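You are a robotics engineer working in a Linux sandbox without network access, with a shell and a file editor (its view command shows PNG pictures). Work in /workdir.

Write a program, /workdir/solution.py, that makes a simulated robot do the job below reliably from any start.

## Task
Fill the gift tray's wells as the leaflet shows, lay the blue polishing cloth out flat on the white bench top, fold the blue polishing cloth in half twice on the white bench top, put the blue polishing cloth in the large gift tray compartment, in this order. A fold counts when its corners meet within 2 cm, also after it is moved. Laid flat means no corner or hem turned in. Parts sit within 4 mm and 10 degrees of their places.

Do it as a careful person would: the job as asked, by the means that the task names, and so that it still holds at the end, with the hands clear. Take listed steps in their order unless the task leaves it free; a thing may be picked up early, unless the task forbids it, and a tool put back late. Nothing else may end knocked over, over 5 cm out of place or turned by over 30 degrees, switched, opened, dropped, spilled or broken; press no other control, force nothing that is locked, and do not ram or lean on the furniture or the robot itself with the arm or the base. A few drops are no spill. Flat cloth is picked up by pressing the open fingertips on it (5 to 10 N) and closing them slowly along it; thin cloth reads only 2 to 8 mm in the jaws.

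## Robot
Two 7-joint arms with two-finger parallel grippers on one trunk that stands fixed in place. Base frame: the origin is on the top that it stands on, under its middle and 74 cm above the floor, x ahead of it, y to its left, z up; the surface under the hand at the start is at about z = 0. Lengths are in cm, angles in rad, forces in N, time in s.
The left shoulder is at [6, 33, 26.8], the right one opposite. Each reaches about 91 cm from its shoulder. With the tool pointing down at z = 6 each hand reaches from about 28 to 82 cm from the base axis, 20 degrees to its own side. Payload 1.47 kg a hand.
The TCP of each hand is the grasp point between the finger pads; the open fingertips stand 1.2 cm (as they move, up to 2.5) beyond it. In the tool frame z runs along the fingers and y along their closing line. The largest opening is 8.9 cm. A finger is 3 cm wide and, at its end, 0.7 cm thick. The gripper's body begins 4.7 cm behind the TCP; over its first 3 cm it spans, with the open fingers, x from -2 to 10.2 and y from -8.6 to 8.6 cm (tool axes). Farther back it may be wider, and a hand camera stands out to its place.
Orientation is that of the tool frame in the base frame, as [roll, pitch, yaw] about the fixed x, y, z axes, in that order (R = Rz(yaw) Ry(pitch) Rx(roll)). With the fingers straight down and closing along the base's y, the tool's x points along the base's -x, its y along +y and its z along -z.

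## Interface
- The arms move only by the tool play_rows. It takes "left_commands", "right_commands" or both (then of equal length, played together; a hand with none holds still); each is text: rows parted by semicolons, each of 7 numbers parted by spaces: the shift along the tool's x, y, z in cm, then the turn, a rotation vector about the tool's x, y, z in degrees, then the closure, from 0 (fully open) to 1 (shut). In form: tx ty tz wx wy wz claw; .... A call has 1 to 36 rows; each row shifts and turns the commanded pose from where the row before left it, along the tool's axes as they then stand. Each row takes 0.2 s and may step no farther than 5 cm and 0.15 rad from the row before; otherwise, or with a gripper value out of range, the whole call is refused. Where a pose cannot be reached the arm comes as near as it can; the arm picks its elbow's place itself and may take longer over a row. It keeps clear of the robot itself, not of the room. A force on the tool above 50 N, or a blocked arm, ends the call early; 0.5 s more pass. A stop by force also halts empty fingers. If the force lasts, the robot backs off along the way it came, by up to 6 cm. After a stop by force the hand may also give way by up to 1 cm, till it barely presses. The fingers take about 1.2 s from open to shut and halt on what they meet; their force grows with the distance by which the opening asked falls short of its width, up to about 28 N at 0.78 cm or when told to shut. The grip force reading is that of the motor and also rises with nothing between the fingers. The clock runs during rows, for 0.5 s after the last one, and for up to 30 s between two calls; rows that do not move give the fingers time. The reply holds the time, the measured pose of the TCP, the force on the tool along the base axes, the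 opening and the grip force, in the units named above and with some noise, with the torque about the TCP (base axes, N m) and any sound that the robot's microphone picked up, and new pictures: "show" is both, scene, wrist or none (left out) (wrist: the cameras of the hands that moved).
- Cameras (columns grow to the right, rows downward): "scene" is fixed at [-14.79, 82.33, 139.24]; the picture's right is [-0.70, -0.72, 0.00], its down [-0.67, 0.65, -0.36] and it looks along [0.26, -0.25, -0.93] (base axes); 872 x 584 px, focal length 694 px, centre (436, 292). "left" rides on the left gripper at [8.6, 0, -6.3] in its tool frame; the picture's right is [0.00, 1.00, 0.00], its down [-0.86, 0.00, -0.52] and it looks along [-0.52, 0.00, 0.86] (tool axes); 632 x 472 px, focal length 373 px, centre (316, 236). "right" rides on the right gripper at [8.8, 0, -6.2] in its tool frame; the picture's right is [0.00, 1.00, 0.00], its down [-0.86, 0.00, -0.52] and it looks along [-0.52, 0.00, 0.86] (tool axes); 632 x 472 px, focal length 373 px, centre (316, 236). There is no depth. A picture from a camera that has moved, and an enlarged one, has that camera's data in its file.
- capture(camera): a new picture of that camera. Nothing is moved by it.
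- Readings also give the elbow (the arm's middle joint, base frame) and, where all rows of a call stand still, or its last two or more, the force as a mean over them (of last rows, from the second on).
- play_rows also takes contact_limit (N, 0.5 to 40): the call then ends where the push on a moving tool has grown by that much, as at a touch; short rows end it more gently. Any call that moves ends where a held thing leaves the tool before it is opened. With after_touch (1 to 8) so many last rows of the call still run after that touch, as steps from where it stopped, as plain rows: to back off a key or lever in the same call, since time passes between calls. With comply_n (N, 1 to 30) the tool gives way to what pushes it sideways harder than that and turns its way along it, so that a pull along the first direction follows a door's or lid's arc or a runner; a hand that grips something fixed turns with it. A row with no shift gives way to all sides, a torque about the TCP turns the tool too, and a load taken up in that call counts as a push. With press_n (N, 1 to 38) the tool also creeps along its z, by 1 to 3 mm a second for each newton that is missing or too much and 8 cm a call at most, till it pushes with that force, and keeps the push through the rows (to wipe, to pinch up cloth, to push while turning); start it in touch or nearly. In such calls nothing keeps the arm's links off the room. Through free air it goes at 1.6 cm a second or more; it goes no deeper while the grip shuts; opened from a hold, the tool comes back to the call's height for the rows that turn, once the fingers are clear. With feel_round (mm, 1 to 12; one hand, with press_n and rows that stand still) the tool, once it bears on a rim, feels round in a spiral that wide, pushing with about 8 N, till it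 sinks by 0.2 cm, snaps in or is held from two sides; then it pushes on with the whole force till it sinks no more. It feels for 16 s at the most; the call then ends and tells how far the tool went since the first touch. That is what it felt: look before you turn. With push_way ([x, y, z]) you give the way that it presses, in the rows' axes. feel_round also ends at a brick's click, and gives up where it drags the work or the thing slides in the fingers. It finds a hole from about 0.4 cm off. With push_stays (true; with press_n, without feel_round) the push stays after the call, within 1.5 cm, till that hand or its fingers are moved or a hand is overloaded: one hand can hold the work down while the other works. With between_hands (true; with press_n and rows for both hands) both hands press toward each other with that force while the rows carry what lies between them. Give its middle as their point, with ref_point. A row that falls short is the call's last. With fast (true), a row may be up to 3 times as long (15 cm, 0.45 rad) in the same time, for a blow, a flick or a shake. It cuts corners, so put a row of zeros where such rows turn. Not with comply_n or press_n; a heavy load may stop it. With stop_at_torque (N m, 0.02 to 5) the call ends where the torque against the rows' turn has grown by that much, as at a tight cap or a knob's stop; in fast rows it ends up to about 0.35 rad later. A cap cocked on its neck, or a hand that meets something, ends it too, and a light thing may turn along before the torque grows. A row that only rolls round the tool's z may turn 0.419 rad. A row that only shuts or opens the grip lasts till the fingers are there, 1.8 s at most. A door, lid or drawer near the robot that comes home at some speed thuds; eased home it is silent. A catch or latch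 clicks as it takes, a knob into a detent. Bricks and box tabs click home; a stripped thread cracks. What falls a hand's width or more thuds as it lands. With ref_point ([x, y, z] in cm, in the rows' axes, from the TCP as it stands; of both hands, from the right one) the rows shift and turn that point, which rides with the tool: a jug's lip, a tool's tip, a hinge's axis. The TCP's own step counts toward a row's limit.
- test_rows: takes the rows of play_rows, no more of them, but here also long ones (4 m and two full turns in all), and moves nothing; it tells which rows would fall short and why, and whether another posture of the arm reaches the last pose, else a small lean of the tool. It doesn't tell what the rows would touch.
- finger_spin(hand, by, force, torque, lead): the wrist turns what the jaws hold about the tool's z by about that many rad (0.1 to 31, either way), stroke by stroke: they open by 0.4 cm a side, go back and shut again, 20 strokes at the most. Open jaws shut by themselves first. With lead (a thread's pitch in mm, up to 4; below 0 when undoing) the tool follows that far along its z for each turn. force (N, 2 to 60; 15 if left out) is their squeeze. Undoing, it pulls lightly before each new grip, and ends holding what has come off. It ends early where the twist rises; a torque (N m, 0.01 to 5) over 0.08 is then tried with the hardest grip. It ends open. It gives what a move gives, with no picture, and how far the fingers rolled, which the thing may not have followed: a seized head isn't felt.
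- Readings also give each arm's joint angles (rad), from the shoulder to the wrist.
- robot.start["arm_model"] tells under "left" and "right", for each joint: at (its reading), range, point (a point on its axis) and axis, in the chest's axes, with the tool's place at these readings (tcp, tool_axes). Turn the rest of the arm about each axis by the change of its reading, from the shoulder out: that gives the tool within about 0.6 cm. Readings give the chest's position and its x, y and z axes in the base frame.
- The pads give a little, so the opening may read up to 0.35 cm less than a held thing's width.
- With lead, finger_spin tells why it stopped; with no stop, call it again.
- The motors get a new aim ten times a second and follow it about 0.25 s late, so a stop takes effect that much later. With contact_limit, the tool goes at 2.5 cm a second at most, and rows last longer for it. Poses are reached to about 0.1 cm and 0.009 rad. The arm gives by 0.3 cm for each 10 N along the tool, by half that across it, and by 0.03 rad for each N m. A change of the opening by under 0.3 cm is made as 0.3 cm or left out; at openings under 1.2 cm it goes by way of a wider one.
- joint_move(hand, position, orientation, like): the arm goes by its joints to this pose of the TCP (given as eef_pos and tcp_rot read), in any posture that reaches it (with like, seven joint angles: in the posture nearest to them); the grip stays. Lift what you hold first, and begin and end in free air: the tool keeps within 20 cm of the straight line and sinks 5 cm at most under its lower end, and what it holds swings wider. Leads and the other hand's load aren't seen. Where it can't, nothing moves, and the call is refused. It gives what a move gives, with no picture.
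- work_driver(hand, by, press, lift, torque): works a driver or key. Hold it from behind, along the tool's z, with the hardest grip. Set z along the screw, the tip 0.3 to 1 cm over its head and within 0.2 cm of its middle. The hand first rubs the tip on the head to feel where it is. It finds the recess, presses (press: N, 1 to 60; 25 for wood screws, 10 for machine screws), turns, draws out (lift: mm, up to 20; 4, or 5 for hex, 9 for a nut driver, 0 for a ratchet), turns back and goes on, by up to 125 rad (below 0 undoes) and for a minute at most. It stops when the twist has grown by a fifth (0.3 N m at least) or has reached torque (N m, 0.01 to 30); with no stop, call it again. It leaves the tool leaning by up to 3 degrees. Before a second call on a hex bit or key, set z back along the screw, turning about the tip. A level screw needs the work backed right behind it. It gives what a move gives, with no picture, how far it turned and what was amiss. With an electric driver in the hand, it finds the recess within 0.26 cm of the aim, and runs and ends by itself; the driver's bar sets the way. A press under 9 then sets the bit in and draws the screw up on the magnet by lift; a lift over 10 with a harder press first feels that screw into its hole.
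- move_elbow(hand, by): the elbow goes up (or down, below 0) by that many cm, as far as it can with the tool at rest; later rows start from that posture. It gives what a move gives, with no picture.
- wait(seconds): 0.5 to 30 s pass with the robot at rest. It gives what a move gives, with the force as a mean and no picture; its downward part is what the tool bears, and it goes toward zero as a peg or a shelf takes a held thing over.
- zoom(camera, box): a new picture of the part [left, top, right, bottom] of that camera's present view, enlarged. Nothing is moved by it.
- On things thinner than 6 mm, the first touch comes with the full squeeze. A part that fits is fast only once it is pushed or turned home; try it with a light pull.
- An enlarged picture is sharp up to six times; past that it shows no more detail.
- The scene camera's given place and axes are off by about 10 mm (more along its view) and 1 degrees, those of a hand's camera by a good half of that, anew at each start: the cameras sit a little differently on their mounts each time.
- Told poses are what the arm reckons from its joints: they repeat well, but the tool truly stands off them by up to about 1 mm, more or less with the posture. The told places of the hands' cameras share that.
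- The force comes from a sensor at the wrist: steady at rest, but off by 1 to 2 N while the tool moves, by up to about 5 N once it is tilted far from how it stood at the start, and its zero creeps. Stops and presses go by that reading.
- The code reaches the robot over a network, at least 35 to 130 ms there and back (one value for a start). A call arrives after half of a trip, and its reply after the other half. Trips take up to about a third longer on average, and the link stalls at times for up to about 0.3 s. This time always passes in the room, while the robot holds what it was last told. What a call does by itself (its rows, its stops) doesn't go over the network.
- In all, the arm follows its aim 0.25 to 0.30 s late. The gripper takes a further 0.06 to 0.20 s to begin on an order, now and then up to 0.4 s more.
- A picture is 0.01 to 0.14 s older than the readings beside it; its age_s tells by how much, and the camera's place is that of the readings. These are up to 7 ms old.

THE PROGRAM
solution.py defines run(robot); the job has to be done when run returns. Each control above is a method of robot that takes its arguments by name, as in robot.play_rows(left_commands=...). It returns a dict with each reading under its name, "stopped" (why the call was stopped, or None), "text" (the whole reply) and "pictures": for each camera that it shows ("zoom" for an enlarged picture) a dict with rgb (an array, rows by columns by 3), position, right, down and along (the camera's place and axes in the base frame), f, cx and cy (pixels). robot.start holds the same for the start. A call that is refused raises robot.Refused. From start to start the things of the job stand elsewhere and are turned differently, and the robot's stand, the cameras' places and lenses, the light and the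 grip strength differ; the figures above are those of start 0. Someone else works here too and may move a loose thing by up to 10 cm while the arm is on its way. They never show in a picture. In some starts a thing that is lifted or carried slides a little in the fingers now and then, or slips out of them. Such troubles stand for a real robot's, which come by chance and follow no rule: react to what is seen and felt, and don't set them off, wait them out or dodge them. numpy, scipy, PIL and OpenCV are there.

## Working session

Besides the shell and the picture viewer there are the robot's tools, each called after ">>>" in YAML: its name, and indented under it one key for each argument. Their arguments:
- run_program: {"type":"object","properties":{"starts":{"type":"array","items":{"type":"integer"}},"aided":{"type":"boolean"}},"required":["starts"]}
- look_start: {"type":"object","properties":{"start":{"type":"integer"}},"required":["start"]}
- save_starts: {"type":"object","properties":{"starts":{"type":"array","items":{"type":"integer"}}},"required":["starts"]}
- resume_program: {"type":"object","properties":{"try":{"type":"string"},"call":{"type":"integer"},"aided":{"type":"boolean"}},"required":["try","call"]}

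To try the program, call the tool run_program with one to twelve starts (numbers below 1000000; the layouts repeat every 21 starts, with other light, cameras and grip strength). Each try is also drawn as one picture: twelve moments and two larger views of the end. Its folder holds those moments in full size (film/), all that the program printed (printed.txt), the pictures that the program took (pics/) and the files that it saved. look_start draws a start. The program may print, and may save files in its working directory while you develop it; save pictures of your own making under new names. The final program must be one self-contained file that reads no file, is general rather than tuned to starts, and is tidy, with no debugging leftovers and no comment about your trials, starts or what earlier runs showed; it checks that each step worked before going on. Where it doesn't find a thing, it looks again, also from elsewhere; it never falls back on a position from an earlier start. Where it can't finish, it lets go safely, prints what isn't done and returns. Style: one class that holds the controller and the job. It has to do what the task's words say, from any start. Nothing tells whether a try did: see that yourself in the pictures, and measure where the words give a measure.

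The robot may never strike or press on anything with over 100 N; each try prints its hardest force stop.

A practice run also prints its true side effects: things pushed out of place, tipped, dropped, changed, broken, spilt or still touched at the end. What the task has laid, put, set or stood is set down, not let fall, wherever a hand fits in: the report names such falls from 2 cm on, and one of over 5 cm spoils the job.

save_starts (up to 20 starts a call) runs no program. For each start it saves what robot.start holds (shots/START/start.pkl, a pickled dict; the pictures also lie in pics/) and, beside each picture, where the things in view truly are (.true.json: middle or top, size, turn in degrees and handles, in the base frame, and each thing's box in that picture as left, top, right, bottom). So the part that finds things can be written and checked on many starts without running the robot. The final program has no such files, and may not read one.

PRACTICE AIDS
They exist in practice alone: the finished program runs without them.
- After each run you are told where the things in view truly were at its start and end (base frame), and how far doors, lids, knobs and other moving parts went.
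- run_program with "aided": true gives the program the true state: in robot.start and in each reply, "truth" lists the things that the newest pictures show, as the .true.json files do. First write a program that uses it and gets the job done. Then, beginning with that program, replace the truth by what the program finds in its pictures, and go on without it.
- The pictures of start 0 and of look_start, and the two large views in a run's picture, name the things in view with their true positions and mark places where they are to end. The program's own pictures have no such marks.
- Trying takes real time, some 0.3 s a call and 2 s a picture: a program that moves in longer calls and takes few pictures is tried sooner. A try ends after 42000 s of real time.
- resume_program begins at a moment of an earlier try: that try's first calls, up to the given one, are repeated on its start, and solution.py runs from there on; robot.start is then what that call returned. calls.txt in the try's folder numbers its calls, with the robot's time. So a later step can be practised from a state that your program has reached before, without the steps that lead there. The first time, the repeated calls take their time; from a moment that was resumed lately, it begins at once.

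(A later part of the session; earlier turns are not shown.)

```bash
cd /workdir && cat src/60_cloth.py
```

```text
    # ------------------------------------------------------------------ handling cloth

    def see_cloth(self, hand=LEFT, whole=True, first=()):
        """The cloth's shape, from as many views as it takes to see some or the whole of it."""
        known, cloth = 0, None
        self.go_home(hand)
        for view in self.look_from(hand, np.array([*first, *LOOKOUTS[hand]], float)):
            cells, places = cloth_cells(view)
            known = np.where(known == 0, np.sign(cells), known)
            mask = largest_patch(cv2.morphologyEx(np.uint8(known > 0), cv2.MORPH_OPEN, np.ones((3, 3))))
            unseen = (cv2.dilate(mask, np.ones((9, 9))) > 0) & cv2.erode(np.uint8(known == 0), np.ones((3, 3)))
            cloth = shape_of(mask, places) if mask.sum() > 3000 else None
            if cloth and not (whole and unseen.any()):
                break
        self.go_home(hand)
        if cloth is None:
            raise RuntimeError("the cloth wasn't found")
        return cloth

    def tips(self, hand):
        """The hand's pose, with the place of its shut fingertips for that of the TCP."""
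        pose = self.pose(hand)
        return np.r_[pose[:3] + fingertip(0.2) * axes_of(pose)[:, 2], pose[3:]]

    def steer(self, hands, waypoints, step=2.5, opening=None):
        """Lead the fingertips through waypoints (one per hand in each), turning and leaning the wrists as the room demands."""
        def rated(tips):
            poses = [[tip_pose(tip, max(tip[2], 0.1 + 0.025 * length(tip[4:])), tip[3], tip[4:], self.width(hand))
                      for hand, tip in zip(hands, pair)] for pair in tips]
            paths = dict(zip(hands, self.steps([np.array([*map(self.pose, hands)]), *np.array(poses)], step).swapaxes(0, 1)))
            margins = self.margins(paths, opening)
            cost = (np.maximum(0.4 - margins, 0) ** 2).sum() + 0.01 * abs(tips - waypoints).sum()
            return SimpleNamespace(tips=tips, paths=paths, cost=cost, least=margins.min())

        best = rated(np.array(waypoints))
        for _ in range(400):
            if best.least > 0:
                break
            tips = best.tips.copy()
            tips[self.random.integers(len(tips)), self.random.integers(len(hands)), 3:] += self.random.normal(0, [2, 4, 4])
            best = min(best, rated(tips), key=lambda option: option.cost)
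        if best.least < -0.8:
            raise RuntimeError("no room to move the cloth")
        self.follow(best.paths, opening)

    def touch_down(self, tips, yaws, depth, opening, stroke, hover=4.5):
        """Set the fingertips on tips of the cloth, the inner finger this deep in, with room for an inward stroke."""
        ways = {}
        for hand, tip in tips.items():
            inward = toward(tip.inward)
            xy = tip.xy + (depth - opening / 2) * inward
            lows = [self.unwound(hand, tip_pose(xy, 0.9, tip.inward + turn, width=opening)) for turn in (-90, 90, -100, -110, -70)]
            plans = [[tip_pose(xy, hover, low[3], low[4:] + lean, opening), low, shifted(low, stroke * inward, -0.7)]
                     for low in lows for lean in [(0, 0), (-12, 0), (-22, 4), (9, -5)]]
            costs = [abs(wrap(low[3] - yaws[hand])) / 30 + abs(wrap(low[3] - tip.inward, 90)) / 10 for _, low, _ in plans]
            ways[hand] = self.best_way(hand, plans, opening, costs=np.array(costs), least=-0.7)[:2]
            self.travel(hand, ways[hand][0], opening)
        self.play({hand: np.linspace(*way, int(1.6 * hover))[1:] for hand, way in ways.items()}, contact_limit=4)
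        self.play({hand: np.linspace(way[1], shifted(way[1], z=-1.5), 6) for hand, way in ways.items()}, contact_limit=3)

    def bite(self, tips, yaws, depth=3.3, hover=4.5):
        """Pinch up the very edge of the cloth: pressing on the bench, the outer finger sweeps it against the inner.

        Tells whether all hands hold some; if not, all let go again.
        """
        opening = depth + 1.3
        self.touch_down(tips, yaws, depth, opening, opening / 2, hover)
        openings = np.r_[[opening] * 3, np.arange(opening, 1.1, -0.4), 0, 0, 0]
        sweeps = (opening - np.r_[opening, openings[:-1]]) / 2
        self.play({hand: [shifted(self.pose(hand), by * toward(tip.inward)) for by in sweeps] for hand, tip in tips.items()},
                  openings, press_n=8)
        if self.holds_cloth(tips):
            return True
        self.lay_edge({hand: tip.inward + 180 for hand, tip in tips.items()})
        return False

    def holds_cloth(self, hands):
        return min(map(self.width, hands)) > 0.08

    def lift_off(self, hands):
        """Raise the fingers, leaning the wrists homeward and so away from the sill."""
        starts = {hand: self.tips(hand) for hand in hands}
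        self.steer(hands, [[pose_at(start, max(z, start[2]), start[3], start[4:] + lean * unit(HOME[hand][:2] - start[:2]))
                            for hand, start in starts.items()] for z, lean in [(1.5, 0), (2.5, 10), (5.0, 18)]])

    def lay_edge(self, outwards, floor=0.0):
        """Let go of the tips and nudge them over outward, then stroke out the crease that the pinch has left."""
        starts = {hand: self.tips(hand) for hand in outwards}
        self.play({hand: [self.pose(hand)] * 2 for hand in outwards}, 4.0)
        self.steer(outwards, [[pose_at(starts[hand][:2] + out * toward(way), floor + z, starts[hand][3]) for hand, way in outwards.items()]
                              for out, z in [(2.5, 1.3), (2.5, 2.0), (-1.5, 2.0)]], 0.8)
        self.stroke({hand: SimpleNamespace(xy=starts[hand][:2] + 3.8 * toward(way), inward=way + 180) for hand, way in outwards.items()}, floor)

    def stroke(self, tips, floor=0.0):
        """Hold the cloth down with the inner finger while the outer one, opening, skims over the tip."""
        openings = np.r_[[1.3] * 5, np.arange(1.3, 6.6, 0.4), 6.5, 6.5]
        asides, paths = np.array([0, 3, -3, 6, -6]), {}
        for hand, tip in tips.items():
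            inward, yaw = toward(tip.inward), self.pose(hand)[3]
            ways = [[tip_pose(tip.xy + (6.0 - opening / 2) * inward, floor + z, yaw + wrap(tip.inward + 90 - yaw, 180),
                              turned([np.degrees(0.25 / (opening + 0.7)), aside], tip.inward), opening)
                     for z, opening in [(1.6, 1.3), (0.75, 1.3), *((0.35, opening) for opening in openings)]] for aside in asides]
            paths[hand] = self.best_way(hand, ways, 4.0, costs=0.5 * abs(asides), least=-0.7)
        self.follow({hand: [*np.linspace(self.pose(hand), path[0], 6), *np.linspace(*path[:2], 4)] for hand, path in paths.items()}, 1.3)
        self.play({hand: path[2:] for hand, path in paths.items()}, openings, press_n=4)
        self.lift_off(tips)

    def release(self, hands):
        self.play({hand: [self.pose(hand)] for hand in hands}, 4.5)
        self.lift_off(hands)

    # ------------------------------------------------------------------ spreading the cloth

    @staticmethod
    def abreast(along, z, apart, yaws, splay=0.0, back=0.0):
        """Fingertip poses side by side in the lane, with yaws counted from it and the wrists leaning apart and back."""
        middle = min(0.0, 12 - apart / 2) * (along > 0)
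        return [pose_at(in_lane(along, middle + side * apart / 2), z, LANE[2] + yaw, turned([-back, side * splay], LANE[2]))
                for side, yaw in zip(SIDE.values(), yaws)]

    def hands_apart(self):
        return length(self.tips(LEFT)[:3] - self.tips(RIGHT)[:3])

    def hang(self, yaws, most):
        """Lift the cloth over the near end of the lane and draw it taut, this far at most. Gives its width there."""
        apart = np.clip(self.hands_apart() - 3, 17.0, 20.0)
        lift = [[raised(self.tips(hand), 3.0) for hand in SIDE], self.abreast(-7, 14, apart, yaws, 20)]
        self.steer(SIDE, lift * (self.tips(LEFT)[2] < 14).item() + [self.abreast(-16, 29, apart, yaws, 30)])
        for hand in SIDE:
            if abs(self.now[hand + "_joint angles"][2]) > 0.9:
                self.now.update(self.robot.move_elbow(hand=hand, by=30))
        way, gains = toward(LANE[2] + 90), np.arange(0.0, (most - apart) / 2, 0.2)
        taut = self.play({hand: [shifted(self.pose(hand), SIDE[hand] * gain * way) for gain in gains] for hand in SIDE}, contact_limit=2.0)
        if not self.holds_cloth(SIDE):
            raise RuntimeError("the cloth slipped out of the fingers")
        return self.hands_apart() - 1.0 * taut

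    def draw_out(self, cloth):
        """Let the cloth hang from one tip and lay it out lengthwise, so that a corner trails behind."""
        tips = [tip_of(cloth, cloth.outline @ toward(angle)) for angle in range(0, 360, 30)]
        tips.sort(key=lambda tip: max(0, abs(length(tip.xy - SHOULDER[LEFT][:2]) - 33) - 9) - length(tip.xy - cloth.middle) + self.random.normal())
        self.travel(RIGHT, PARKED)
        for tip in tips:
            with suppress(RuntimeError):
                self.bite({LEFT: tip}, {LEFT: -120}, hover=7.5)
                break
        if self.opening[LEFT] > 0:
            raise RuntimeError("the cloth couldn't be pinched")
        yaw = LANE[2] - 70
        self.steer([LEFT], [[raised(self.tips(LEFT), 9)], [pose_at((31, 37), 42, yaw)], [pose_at((32, 5), 42, yaw)]], 3.5)
        self.steer([LEFT], [[pose_at((33, y), z, yaw)] for y, z in [(9, 36), (42, 4), (48, 1)]])

    def take_trailing_corner(self, hand, yaw, depths, reach):
        for depth in depths:
            cloth = self.see_cloth(hand, whole=False)
            if self.bite({hand: tip_of(cloth, reach(cloth.outline))}, {hand: yaw}, depth, 6.0):
                return
        raise RuntimeError("a corner of the cloth couldn't be pinched")

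    def lay_by_hem(self, twists=(0,)):
        """With two neighbouring corners in hand, let the cloth hang and lay it down the lane.

        Of these twists of the right hand, the one that gives the hem its greatest length leaves it untwisted.
        """
        widths = [self.hang((-90, twist - 90), 26.0) for twist in twists]
        apart, twist = max(zip(widths, twists))
        if twist != twists[-1]:
            apart = self.hang((-90, twist - 90), 26.0)
        way = [(-14, 26, 0, 30), (-9, 22, 0, 30), (0, 12, 0.25, 25), (7, 5, 0.7, 12), (10.8, 2, 1, 0)]
        self.steer(SIDE, [self.abreast(along, z, apart - share, (45 * share - 90, twist - 45 * share - 90), splay)
                          for along, z, share, splay in way])
        if twist:
            self.release([RIGHT])
        self.lay_edge({hand: LANE[2] + 45 * SIDE[hand] for hand in ([LEFT] if twist else SIDE)})

    def open_out(self, cloth):
        """Find two neighbouring corners by letting the cloth hang, and lay it out from them.

        Hung from any point, its lowest point is a corner; hung from both, it is a neighbour of that corner.
        """
        self.draw_out(cloth)
        self.take_trailing_corner(RIGHT, -170, (4.2, 4.9, 5.6), lambda outline: length(outline - self.tips(LEFT)[:2]))
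        yaws = (-70, -120)
        apart = self.hang(yaws, 29.0)
        self.steer(SIDE, [self.abreast(along, z, apart, yaws, splay, back)
                          for along, z, splay, back in [(-15, 20, 25, 0), (1, 7, 10, 10), (14, 1, 0, 20)]])
        self.release([LEFT])
        self.take_trailing_corner(LEFT, LANE[2] - 90, (3.3, 3.8, 4.4), lambda outline: -outline @ toward(LANE[2]))
        self.lay_by_hem((-130, 0))

    def stand_back(self):
        """Lay any cloth that is held down the lane, and go home."""
        holding = [hand for hand in SIDE if self.opening[hand] == 0]
        if any(self.tips(hand)[2] > 4 for hand in holding):
            ends = dict(zip(SIDE, self.abreast(9, 2, np.clip(self.hands_apart() - 2, 17, 24), (-70, -130))))
            self.steer(holding, [[ends[hand] for hand in holding]])
        if holding:
            self.release(holding)
        for hand in (RIGHT, LEFT):
            self.go_home(hand)

    def lay_again(self, cloth):
        """Take the two near corners, which trailed last time, and lay the cloth out from them."""
        corners = dict(zip(SIDE, corners_of(cloth)[:1:-1]))
        if self.bite(corners, {hand: LANE[2] - 90 - 45 * SIDE[hand] for hand in SIDE}):
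            self.lay_by_hem()

    def spread_cloth(self):
        """Work the cloth until it lies flat in the lane, and give its frame."""
        layings, stroked = 0, False
        for _ in range(SPREAD_ROUNDS):
            self.stand_back()
            cloth = self.see_cloth()
            frame, corners = frame_of(cloth), corners_of(cloth)
            square = frame.skew < 1.8 and frame.sides.min() > CLOTH_SIDE - 0.6 and length(frame.middle - LANE[:2]) < 3.0
            blunt = {hand: tip for hand, tip in near_corners(frame).items() if length(cloth.outline - tip.xy).min() > 0.8}
            if square and frame.stray < 1.3 and (stroked or not blunt):
                return frame
            stroked = square and frame.stray < 1.9 and bool(blunt) and not stroked
            if stroked:
                self.touch_down(blunt, {LEFT: -160, RIGHT: -200}, 6.0, 1.3, -3.0)
                self.stroke(blunt)
                continue
            opened = cloth.area > 0.5 * CLOTH_SIDE ** 2 and length(corners[2].xy - corners[3].xy) > 18
            layings = layings + 1 if opened and layings < 4 else 0
            try:
                (self.lay_again if layings else self.open_out)(cloth)
            except RuntimeError:
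                layings *= 4
        raise RuntimeError("the cloth couldn't be laid flat")
```

```bash
cd /workdir && cat src/70_fold.py src/80_job.py; cat dev/e39.py; cat dev/dbg.py
```

```text
    # ------------------------------------------------------------------ folding and stowing the cloth

    def fold_away(self, frame):
        """Lay the two near corners on the far ones."""
        tips = near_corners(frame)
        if not self.bite(tips, {hand: tip.inward - 90 for hand, tip in tips.items()}):
            raise RuntimeError("the cloth's corners couldn't be taken")
        arc = [(0.06, 2.2, 0, 3), (0.26, 6.3, 0, 15), (0.5, 10.5, 4, 25), (0.78, 6.8, 10, 17), (1, 2.2, 3, 0)]
        way, arcs = toward(frame.heading), []
        for (hand, tip), goal in zip(tips.items(), frame.corners):
            start = self.tips(hand)
            held = start[:2] - tip.xy
            change = pose_at(goal + held - (2 * held @ way + SAG) * way - start[:2], 0, 90 * SIDE[hand])
            arcs.append([pose_at(start, z, start[3], turned([-back, SIDE[hand] * splay], frame.heading)) + share * change
                         for share, z, back, splay in arc])
        self.steer(SIDE, np.swapaxes(arcs, 0, 1), 1.8)
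        self.lay_edge({hand: frame.heading + 45 * SIDE[hand] for hand in SIDE}, 0.25)

    def slide(self, *places):
        """Press on the folded cloth and slide it through places of [x, y, heading of its leading side]."""
        def pressing(x, y, lead):
            lean = np.interp(length([x, y] - SHOULDER[LEFT][:2]), [15, 28], [25, 0])
            return tip_pose((x, y), 0.3 + 1.5 * np.sin(np.radians(lean)), lead - 270, lean * toward(lead - 90), 5.0)

        flat = self.steps([pose_at(place, 0, place[2]) for place in [*places[:1] * 3, *places]], 2.0, 5.0)
        path = np.array([pressing(*pose[[0, 1, 3]]) for pose in flat])
        if self.margin({LEFT: path}, 5.0) < -0.7:
            raise RuntimeError("no room to slide the cloth")
        self.travel(LEFT, shifted(path[0], z=2.0), 5.0)
        self.lower(LEFT, path[0][2] - 0.6, 3, 0.25)
        self.play({LEFT: shifted(path, z=self.pose(LEFT)[2] - path[0][2])}, press_n=4)
        self.lift_off([LEFT])

    def see_folded(self, folds, about, xy=None):
        """The frame of the cloth, which should lie folded so many times, lengthwise along about this heading."""
        frame = frame_of(self.see_cloth(first=[] if xy is None else [pose_at(np.add(xy, [0, 7]), 32, -90, (0, -10))]), about)
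        if frame.stray > 2.5 or abs(frame.sides - CLOTH_SIDE / np.array([2, folds, 2, folds])).max() > 2.5:
            raise RuntimeError("the cloth isn't folded neatly")
        return frame

    def slide_to_edge(self, frame):
        """Slide the folded cloth between the arm's foot and the tray, till its frame's near side overhangs the bench.

        Gives the middles of that side and of the opposite one.
        """
        foot = SHOULDER[LEFT][1] + 6.3
        y = min(foot + 11.0, (foot + min(self.on_tray([-16.25, -10.0])[1], self.on_tray([-5.0, -10.0])[1])) / 2)
        size = frame.sides[1::2].mean()
        for _ in range(5):
            far, way = frame.corners[:2].mean(0), toward(frame.heading)
            spot, goal = np.r_[far - (size - 7) * way, frame.heading + 180], [FRONT_EDGE_X - OVERHANG + 7, y, 180]
            if (abs(spot - goal) < [0.5, 1.5, 4]).all():
                return far - size * way, far
            places = [[31, 34, 110], [22, y - 6, 140], [17, y - 2, 165], [13, y, 180]] if spot[0] > 32 else [goal]
            self.slide(spot, *places)
            frame = self.see_folded(round(CLOTH_SIDE / size), 0, (places[-1][0] + size / 2 - 4, y))
        raise RuntimeError("the cloth couldn't be slid to the edge")

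    def take_overhang(self, y):
        """Grip the overhanging cloth by its faces."""
        def beside(out, z, lean):
            return tip_pose((FRONT_EDGE_X - out, y), z, -90, (-lean, 0))

        self.travel(LEFT, beside(7.5, 8, 60), 6.0)
        self.move(LEFT, beside(7.5, 1.0, 78))
        self.play({LEFT: self.steps([self.pose(LEFT), beside(0.7, 0.1, 78)], 1.0)}, contact_limit=4)
        self.grip(LEFT, 0.0, 6)
        self.grip(LEFT, 0.0, 2)
        if not self.holds_cloth([LEFT]):
            self.move(LEFT, beside(7.5, 1.0, 78), beside(7.5, 8, 60), opening=6.0)
            raise RuntimeError("the overhanging cloth couldn't be gripped")

    def fold_across(self, near, far):
        """Lay the doubled cloth's overhanging end on its other end."""
        self.take_overhang(near[1])
        start = self.tips(LEFT)[:2]
        change = far + (start - near) * [-1, 1] - [SAG2, 0] - start
        arc = [(0.06, 3.5, -60), (0.24, 8, -35), (0.5, 9.5, -5), (0.76, 7.5, 20), (0.94, 3.8, 38), (1, 1.6, 45)]
        self.steer([LEFT], [[pose_at(start + share * change, z, -90, (lean, 1.5 * z - 2))] for share, z, lean in arc], 1.8)
        self.slip_off(toward(0), 1.0)
        self.pat(far + [[-1.8, 0], [-1.8, 5.2]])

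    def slip_off(self, out, rise):
        """Open the leaning hand a little, and draw its lower finger out from under the cloth."""
        pose = self.pose(LEFT)
        across = axes_of(pose)[:, 1]
        freed = pose + np.r_[0.9 * np.sign(across[2]) * across, 0, 0, 0]
        self.follow({LEFT: self.steps([pose, pose, freed, freed, shifted(freed, 3.2 * out, rise), shifted(freed, 4.2 * out, 5.5)], 0.7)}, 1.8)

    def pat(self, places):
        """Press the folded cloth's layers together at these places."""
        for xy in places:
            above = tip_pose(xy, 5.0, -90)
            self.travel(LEFT, above, 1.3)
            self.lower(LEFT, above[2] - 4.7, 3, 0.3)
            self.move(LEFT, above)

    def lay_in_tray(self, near):
        """Lift the cloth by its overhanging back, and draw it down into the compartment with its edges trailing."""
        self.take_overhang(near[1])
        self.move(LEFT, tip_pose((-3, near[1]), 6, -90, (-55, 0)), tip_pose((2, near[1] + 3), 14, -90, (-20, 14)),
                  pose_at((7, 62), 21, -90), step=2.5)
        middle, out = self.on_tray(COMPARTMENT), toward(self.tray[2] + 180)
        arc = [(-8, 18.5, 0), (-8.5, 13.5, 0), (-5, 12.3, 5), (-1, 11, 20), (3, 8, 35), (5.4, 4.5, 38), (6, 2, 38)]
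        way = [tip_pose(middle + along * out, z, self.tray[2] - 90, lean * out) for along, z, lean in arc]
        self.move(LEFT, way[0])
        self.move(LEFT, *way[1:], step=1.5)
        self.slip_off(out, 3.0)
        self.pat(self.on_tray(COMPARTMENT + [[-6.3, -4], [-6.3, 4], [4, 5.2]]))

    # ------------------------------------------------------------------ the job

    def pack_cloth(self):
        """One go at the cloth's three steps, each checked by eye."""
        self.done = 1
        frame = self.spread_cloth()
        self.done = 2
        self.fold_away(frame)
        self.stand_back()
        near, far = self.slide_to_edge(self.see_folded(1, LANE[2] - 90))
        self.fold_across(near, far)
        frame = self.see_folded(2, 0, far - [5, 0])
        self.done = 3
        self.lay_in_tray(self.slide_to_edge(frame)[0])
        frame = self.see_folded(2, self.tray[2], self.on_tray(COMPARTMENT))
        if length(frame.middle - self.on_tray(COMPARTMENT)) > 3.5:
            raise RuntimeError("the cloth doesn't lie within the compartment")
        self.done = 4

    def work(self):
        self.find_bearings()
        self.fill_wells()
        self.go_home(LEFT)
        del self.clutter["cloth"]
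        for _ in range(CLOTH_TRIES - 1):
            with suppress(RuntimeError):
                return self.pack_cloth()
        self.pack_cloth()

    def run(self):
        """Do the job; where it can't be finished, let go safely and tell what isn't done."""
        try:
            self.work()
        except (RuntimeError, self.robot.Refused) as trouble:
            print(f"Stopped, because {trouble}. Not done: {'; '.join(STEPS[self.done:])}.")
            with suppress(RuntimeError, self.robot.Refused):
                self.stand_back()


def run(robot):
    GiftPacker(robot).run()
SAG=-0.3; SAG2=0.3; SPREAD_ROUNDS=12; CLOTH_TRIES=1
_fw = GiftPacker.fill_wells
GiftPacker.fill_wells = lambda j: (_fw(j), LOG('FILLED', j.filled))
@guarded
def run(robot):
    s, j = begin(robot); j.clutter = {}
    trace('hang', 'bite'); watch('fold_away>steer', 'fold_across>slip_off', 'fold_across>steer', 'lay_in_tray>move')
    j.work(); print('DONE')


import pickle as _pk, time as _tm, sys as _sys, traceback as _tb
np.set_printoptions(precision=2, suppress=True, linewidth=200)
_log = open('log.txt', 'w')
def LOG(*a): print(*a, file=_log, flush=True)
class Spy:
    def __init__(s, robot):
        s.r = robot; s.start = robot.start; s.Refused = robot.Refused; s.n = 0; s.st = dict(robot.start); s.truth = robot.start.get('truth'); s.t0 = _tm.time(); s.job = None
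    def __getattr__(s, name):
        f = getattr(s.r, name)
        def call(**k):
            who = '>'.join(x.name for x in _tb.extract_stack()[-7:-1] if x.name not in ('g', 'play', 'follow', 'run', '<module>', 'main', '_run_module_as_main', '_run_code', '<lambda>', '<listcomp>'))
            r = f(**k); s.n += 1
            s.truth = r.get('truth', s.truth)
            if name in ('capture', 'zoom'):
                pic = list(r['pictures'].values())[0]
                _pk.dump({**{a: b for a, b in pic.items() if a != 'rgb'}, 'cam': k['camera'], 'truth': s.truth, 'who': who, 'job': {a: b for a, b in vars(s.job).items() if a not in ('robot', 'now')} if s.job else None,
                          'png': cv2.imencode('.png', pic['rgb'])[1], 'st': {a: b for a, b in s.st.items() if a not in ('pictures', 'truth')}}, open(f'c{s.n:03d}.pkl', 'wb'))
                LOG(f'#{s.n} cap {k["camera"]} {who}')
                if 'see_cloth' in who: s.cloth()
            else:
                s.st.update(r)
                hands = [h for h in ('left', 'right') if h+'_commands' in k or k.get('hand') == h]
                for h in hands:
                    LOG(f"#{s.n} [{_tm.time()-s.t0:.0f}s t={s.st['t']:.0f}] {who} {h[0]} {pose_of(s.st[h+'_eef_pos'], Rotation.from_euler('xyz', s.st[h+'_tcp_rot']).as_matrix())} z={s.st[h+'_eef_pos'][2]} F={np.array(s.st[h+'_contact_force'])} M={np.array(s.st[h+'_moment'])*100} w={s.st[h+"_width"]},g={s.st[h+'_grip_force']} q3,7={s.st[h+'_joint angles'][2]:.1f},{s.st[h+'_joint angles'][6]:.1f}")
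                for h in hands if s.job else []:
                    a = sweep(h, s.st[h+'_joint angles'], [pose_of(s.st[h+'_eef_pos'], Rotation.from_euler('xyz', s.st[h+'_tcp_rot']).as_matrix())], 1, [])
                    d = (box_distance(a.centres, *SILL)-a.radii).min()
                    if d < 0.35: LOG('    !! NEAR SILL %.2f' % d, h, who[-30:])
                for l in r['text'].split('\n'):
                    if not l.startswith(('t:', 'left_', 'right_', 'chest', 'head pan', 'stops so', 'hardest', 'truth')) and ('joints allow' not in l or 'out of reach' in l) and 'push on the' not in l and 'as much as was asked' not in l: LOG('    !!', l.replace("out of reach, approached as far as the arm can", "OOR")[:250])
            return r
        return call
    def things(s, name): return [t for t in s.truth or [] if name in t['name']]
    def cloth(s):
        for t in s.things('polishing cloth'): LOG('CLOTH', t['own_corners'], 'open', t['lies_open'], 'top', t['top_z']); return np.array(t['own_corners'])
def begin(robot):
    spy = Spy(robot); j = GiftPacker(spy); spy.job = j
    for h in SHOULDER:
        if robot.start[h+'_grip_force'] > 5: j.opening[h] = 0.0
    j.clutter['shirt'] = [(20, -8, 11, 11)]
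    return spy, j
def trace(*names):
    def wrapm(name):
        f = getattr(GiftPacker, name)
        def g(*a, **k):
            r = f(*a, **k)
            def fmt(v):
                if isinstance(v, SimpleNamespace): return '{'+' '.join(f'{a}={fmt(b)}' for a, b in vars(v).items() if np.size(b) < 13)+'}'
                if isinstance(v, (list, tuple)): return '['+' '.join(map(fmt, v))+']'
                return f'{v:.2f}' if isinstance(v, (float, np.floating)) else str(v).replace('\n', '')
            LOG('   =', name, fmt(r), a[0].tray if name in ('track_tray', 'calibrate') else '')
            return r
        setattr(GiftPacker, name, g)
    for n in names: wrapm(n)
def guarded(f):
    def run(robot):
        try: f(robot)
        except Exception as e: LOG('FAIL', _tb.format_exc()); print('FAIL', repr(e))
    return run
def snap(*names):
    def wrapm(name):
        f = getattr(GiftPacker, name)
        def g(j, hands, *a, **k):
            r = f(j, hands, *a, **k)
            for h in hands: j.robot.capture(camera=h)
            return r
        setattr(GiftPacker, name, g)
    for n in names: wrapm(n)
def watch(*names):
    play = GiftPacker.play
    def g(j, paths, *a, **k):
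        r = play(j, paths, *a, **k); st = [x.name for x in _tb.extract_stack()]
        if any(all(p in st for p in n.split('>')) for n in names) and 'travel' not in st and 'touch_down' not in st:
            for h in paths: j.robot.capture(camera=h)
            j.robot.cloth()
        return r
    g.__code__ = g.__code__.replace(co_name='g'); GiftPacker.play = g
_fo = frame_of
def frame_of(cloth, *a):
    f = _fo(cloth, *a); LOG('FRAME area %.2f' % (cloth.area/28.4**2), 'mid', f.middle, 'h %.0f' % f.heading, 'sides', f.sides, 'skew %.1f stray %.1f' % (f.skew, f.stray), 'blunt', length(cloth.outline-f.corners[:,None]).min(1)); return f
class suppress:
    def __init__(s, *e): s.e = e
    def __enter__(s): pass
    def __exit__(s, t, e, tb):
        if t and issubclass(t, s.e): return True
def short(j, f):
    C = j.robot.cloth(); out = []
    for c in f.corners:
        i = length(C[:,:2]-c).argmin(); out.append('c%d %.1f z%.1f' % (i, (c-C[i,:2]) @ unit(c-f.middle), C[i,2]))
    LOG('SHORT', ' | '.join(out))
class RuntimeError(RuntimeError):
    def __init__(s, *a): super().__init__(*a); LOG('    !! RAISE', *a, '>'.join(x.name for x in _tb.extract_stack()[-6:-1] if x.name != 'g'))
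```

```bash
cd /workdir && cat src/20_vis.py
```

```text
def contrast(a, b):
    """How far one colour channel outweighs another, damped in the dark."""
    return (a - b) / np.maximum(a + b + 8, 40)


def camera_of(view, mount):
    """A hand camera's origin, axes and focal length, set right by how it sits on its mount."""
    axes = view.axes @ Rotation.from_rotvec(mount[3:6], degrees=True).as_matrix()
    return view.origin + view.axes @ mount[:3], axes, view.focal * (1 + mount[6] / 100)


def to_pixels(view, points):
    origin, axes, focal = camera_of(view, view.mount)
    local = (points - origin) @ axes
    return view.centre + focal * local[..., :2] / np.maximum(local[..., 2:], 0.1)


def to_level(view, pixels, z, mount=None):
    """Where the pixels' rays pass the height z, or each of several heights."""
    origin, axes, focal = camera_of(view, view.mount if mount is None else mount)
    rays = np.c_[(pixels - view.centre) / focal, np.ones(len(pixels))] @ axes.T
    slopes = rays[:, :2] / np.minimum(rays[:, 2:], -0.05)
    return origin[:2] + np.multiply.outer(z - origin[2], slopes)


def sample(view, image, points):
    """The image's values at a two-dimensional array of points; 0 out of view."""
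    pixels = to_pixels(view, points).astype(np.float32) - 0.5
    return cv2.remap(image.astype(np.float32), np.clip(pixels, -9, 9999), None, cv2.INTER_LINEAR)


def under(image, pixels):
    return image[pixels[..., 1].astype(int), pixels[..., 0].astype(int)]


def at_height(xy, z):
    return np.concatenate([xy, np.broadcast_to(z, np.shape(xy)[:-1])[..., None]], -1)


def resampled(polygon, count):
    """Evenly spaced points round a closed polygon."""
    ring = np.vstack([polygon, polygon[:1]])
    along = np.r_[0, np.cumsum(length(np.diff(ring, axis=0)))]
    marks = np.linspace(0, along[-1], count, endpoint=False)
    return np.stack([np.interp(marks, along, coordinate) for coordinate in ring.T], -1)


def outlines(view, strength, level, convex=False):
    """The outline, in pixels, of each patch that is stronger than the level and wholly in view."""
    fine = np.uint8(cv2.resize(strength, None, fx=3, fy=3) > level)
    for contour in cv2.findContours(fine, cv2.RETR_LIST, cv2.CHAIN_APPROX_NONE)[0]:
        inside = contour.min() > 3 and (contour < np.array(fine.shape[::-1]) - 4).all()
        if inside and cv2.contourArea(contour, oriented=True) < -400:
            yield (resampled((cv2.convexHull(contour) if convex else contour)[:, 0], 48) + 0.5) / 3


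def area(points):
    return cv2.contourArea(np.float32(points))


def robust_fit(errors, guess):
    """Least squares that stray points can't pull aside."""
    change = np.zeros(len(guess))
    for scale in (0.5, 0.08):
        fit = least_squares(lambda x: errors(guess + x), change, loss="cauchy", f_scale=scale, max_nfev=40)
        change = fit.x
    return SimpleNamespace(x=guess + change, fun=fit.fun)


def best_match(images, points, weights, low, high):
    """The [x, y, heading] at which a thing's weighted points best suit the views' images, and how well."""
    step = np.array([2.5, 2.5, 10.0])
    for _ in range(5):
        poses = np.stack(np.meshgrid(*map(np.arange, low, high + step / 2, step)), -1).reshape(-1, 3)
        flat = poses[:, None, :2] + points[:, :1] * toward(poses[:, 2:]) + points[:, 1:2] * toward(poses[:, 2:] + 90)
        seen = sum(sample(view, image, at_height(flat, points[:, 2])) for view, image in images)
        scores = np.clip(seen, -1, 1).reshape(len(poses), -1) @ weights.ravel() / abs(weights).sum()
        best, step = poses[scores.argmax()], step / 2
        low, high = best - 3 * step, best + 3 * step
    return poses[scores > scores.max() - 1e-3].mean(0), scores.max()


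def border(corners, shift):
    """Points along a polygon's sides, shifted outward."""
    ends = np.roll(corners, 1, 0)
    normals = unit(turned(ends - corners, 90))
    normals *= np.sign(((corners - corners.mean(0)) * normals).sum(1))[:, None]
    return (np.linspace(corners, ends, 8)[1:-1] + shift * normals).reshape(-1, 2)


def darkness(view):
    return np.where(view.light < 0.33, 1.0, -1.0) * view.clear


def find_leaflet(views):
    shifts = (-2.2, -0.7, 0.7, 2.2)
    face = np.vstack([border(drawing, shift) for shift in shifts for drawing in LEAFLET_DRAWINGS])
    points = face[:, :1] * [0, 1, 0] + face[:, 1:] * LEAFLET_SLOPE
    weights = np.repeat(-np.sign(shifts), len(points) // len(shifts))
    pose, score = best_match([(view, darkness(view)) for view in views], points, weights, [28, 30, -30], [56, 95, 30])
    return pose if score > 0.5 else None


def find_tray(views):
    """Roughly where the tray is: a dark oblong on the white top, red at the compartment's end."""
    shifts = (-2.5, -0.8, 1.2, 3.0)
    flat = np.vstack([border(TRAY_HALF * [[1, 1], [1, -1], [-1, -1], [-1, 1]], shift) for shift in shifts])
    dark = np.repeat(-np.sign(shifts), len(flat) // len(shifts))
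    weights = np.c_[dark, (dark > 0) * np.sign(3.0 - flat[:, 0]) / 2]
    images = [(view, np.dstack([darkness(view), np.sign(view.red - 0.15) * view.clear])) for view in views]
    pose, score = best_match(images, at_height(flat, FOAM_TOP), weights, [8, 40, -90], [45, 95, 90])
    return pose if score > 0.5 else None


def well_sightings(views, tray, wells):
    """Pair the red floors that the views show with the wells of a tray that lies about there."""
    sightings = []
    for view in views:
        for pixels in outlines(view, view.red, 0.11):
            inside = (pixels + pixels.mean(0)) / 2
            if np.median(under(view.red, inside)) > 0.42 or np.median(under(view.yellow, inside)) > 0.08:
                continue
            light = under(view.light * view.clear, pixels)
            local = turned(to_level(view, pixels, 1.0) - tray[:2], -tray[2])
            for well in wells:
                if length(local.mean(0) - well.xy) < 2.8 and 1.3 < area(local) / well.half ** 2 < 4.2:
                    sightings.append((view, well, pixels[light > 0.55 * np.percentile(light, 85)]))
    return sightings


def well_errors(sightings, tray, mount=None):
    """How far each sighted outline lies from its well's rim or, where that hides nothing, its foot."""
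    errors = []
    for view, well, pixels in sightings:
        local = turned(to_level(view, pixels, np.array([TRAY_FLOOR, FOAM_TOP]), mount) - tray[:2], -tray[2]) - well.xy
        errors.append((abs(local).max(-1) if well.kind == "brooch" else length(local)).max(0) - well.half)
    return np.concatenate(errors)


def part_colour(view, kind):
    """How strongly each pixel has this part's colour, and the strength at which the part begins."""
    if kind in ("brooch", "pot"):
        return view.red - np.maximum(view.yellow, -3 * view.yellow), 0.26
    if kind == "phial":
        return np.minimum(view.blue, 4 * (view.red - view.yellow) + 0.12), 0.14
    return np.minimum(view.yellow, 4 * view.red + 0.15), 0.18


def part_errors(view, part, pixels, xy, floor):
    """How far an outline lies from that of an upright part.

    Its foot, where the colour fades, counts less; over the dark tray the colour bleeds outward.
    """
    bleed = (floor > 0) * 1.7 * length(view.origin - [*xy, 2.0]) / view.focal

    def distance(profile):
        levels = np.linspace(*profile, 12)
        gaps = length(to_level(view, pixels, floor + levels[:, 0]) - xy) - levels[:, 1:]
        return gaps.min(0), levels[gaps.argmin(0), 0]

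    errors, z = distance(np.add(part.profile, [0, bleed]))
    errors = errors * np.where((z < 1.0) & (errors < 0), 0.3, 1.0)
    if part.rest:
        rest = distance(part.rest)[0]
        errors = np.where((abs(rest) < abs(errors)) & (abs(errors) > 0.3), rest, errors)
    return errors


def stands_out(view, kind, pixels):
    """Whether a patch is more than a shade within cloth or lining of a like colour."""
    halo = np.clip(1.35 * pixels - 0.35 * pixels.mean(0), 0, 2 * view.centre - 1)
    return np.median(under({"brooch": view.red, "phial": view.blue}.get(kind, view.yellow), halo)) < 0.13


def brooch_heading(view, xy, floor):
    """The heading at which all four sides of a square meet edges of the brooch's top."""
    angles = np.arange(0.0, 360.0, 0.5)
    out, along = toward(angles)[:, None], toward(angles + 90)[:, None] * np.linspace(-1.5, 1.5, 16)[:, None]
    shades = np.array([sample(view, view.light, at_height(xy + radius * out + along, floor + 2.1)).mean(1)
                       for radius in np.arange(1.55, 2.1, 0.04)])
    edges = np.sqrt(abs(shades[2:] - shades[:-2]).max(0))
    return angles[edges.reshape(4, -1).sum(0).argmax()]


def top_view(view, image, middle, half, z, cell=0.2):
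    """The image as seen from straight above at the height z, and the place of each of its cells."""
    marks = np.arange(-half, half, cell)
    places = middle + np.dstack(np.meshgrid(marks, marks))
    return sample(view, image, at_height(places, z)), places


def largest_patch(mask):
    count, labels, stats, _ = cv2.connectedComponentsWithStats(np.uint8(mask))
    return np.uint8(labels == 1 + stats[1:, cv2.CC_STAT_AREA].argmax()) if count > 1 else np.uint8(mask)


def heap_cylinders(view, mask, height):
    """Upright cylinders that cover a heap of cloth, which rises from its edges."""
    above, places = top_view(view, mask, view.origin[:2], 45, 1.0, 0.5)
    heap = largest_patch(cv2.morphologyEx(np.uint8(above > 0.5), cv2.MORPH_OPEN, np.ones((3, 3))))
    depth = 0.5 * cv2.distanceTransform(heap, cv2.DIST_L2, 3)[::4, ::4]
    if (depth > 0).sum() < 12:
        return []
    return [[*xy, 1.2, height * min(1.0, 0.1 + inward / 5)] for xy, inward in zip(places[::4, ::4][depth > 0], depth[depth > 0])]


def cloth_cells(view):
    """Cell by cell of the bench: 1 where the view shows blue, -1 where it shows none, else 0."""
    return top_view(view, np.sign(view.blue - 0.15) * view.clear, [30.0, 42.0], 54, 0.3, 0.12)


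def shape_of(mask, places):
    """A patch of cloth as it lies: its outline, its area and points all over it."""
    contour = max(cv2.findContours(mask, cv2.RETR_EXTERNAL, cv2.CHAIN_APPROX_NONE)[0], key=len)
    outline, points = under(places, contour[:, 0]), places[mask > 0]
    return SimpleNamespace(outline=outline, points=points, middle=points.mean(0), area=area(outline))


def tip_of(cloth, reach):
    """The outline's point of greatest reach, the heading from there into the cloth, and its angle there."""
    outline = np.roll(cloth.outline, -reach.argmax(), 0)
    xy, sides = outline[0], []
    for side in (outline, outline[::-1]):
        near, far = (side[np.argmax(length(side - xy) > distance)] for distance in (0.5, 2.2))
        sides.append(heading(far - near))
    inward = heading(cloth.points[length(cloth.points - xy) < 5.0].mean(0) - xy)
    return SimpleNamespace(xy=xy, inward=inward, angle=abs(wrap(sides[0] - sides[1])))


def corners_of(cloth, about=LANE[2]):
    """The cloth's four outermost tips: far left, far right, near right, near left."""
    turn = about + wrap(cv2.minAreaRect(np.float32(cloth.outline))[2] - about, 90)
    return [tip_of(cloth, cloth.outline @ toward(turn + angle)) for angle in (45, -45, -135, 135)]


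def frame_of(cloth, about=LANE[2]):
    """The quadrilateral along the cloth's four sides, and how far the outline strays from it."""
    tips, lines = np.array([tip.xy for tip in corners_of(cloth, about)]), []
    for a, b in zip(tips, np.roll(tips, -1, 0)):
        side = cloth.outline[length(cloth.outline - np.linspace(a, b, 25)[3:-3, None]).argmin(1)]
        dx, dy, x, y = cv2.fitLine(np.float32(side), cv2.DIST_L1, 0, 0.01, 0.01).ravel()
        lines.append([dy, -dx, dx * y - dy * x])
    meetings = np.cross(lines, np.roll(lines, 1, 0))
    corners = meetings[:, :2] / (meetings[:, 2:] + 1e-9)
    gaps = length(cloth.outline - np.vstack([corners, resampled(corners, 200)])[:, None])
    return SimpleNamespace(corners=corners, middle=corners.mean(0), sides=length(corners - np.roll(corners, -1, 0)),
                           heading=heading([1, 1, -1, -1] @ corners), skew=np.ptp(length(corners[:2] - corners[2:])),
                           stray=max(gaps.min(0).max(), gaps.min(1).max()))


def near_corners(frame):
    """The corners of the frame's near side, each under the hand that serves it."""
    return {hand: SimpleNamespace(xy=xy, inward=frame.heading - 45 * SIDE[hand]) for hand, xy in zip(SIDE, frame.corners[:1:-1])}
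```

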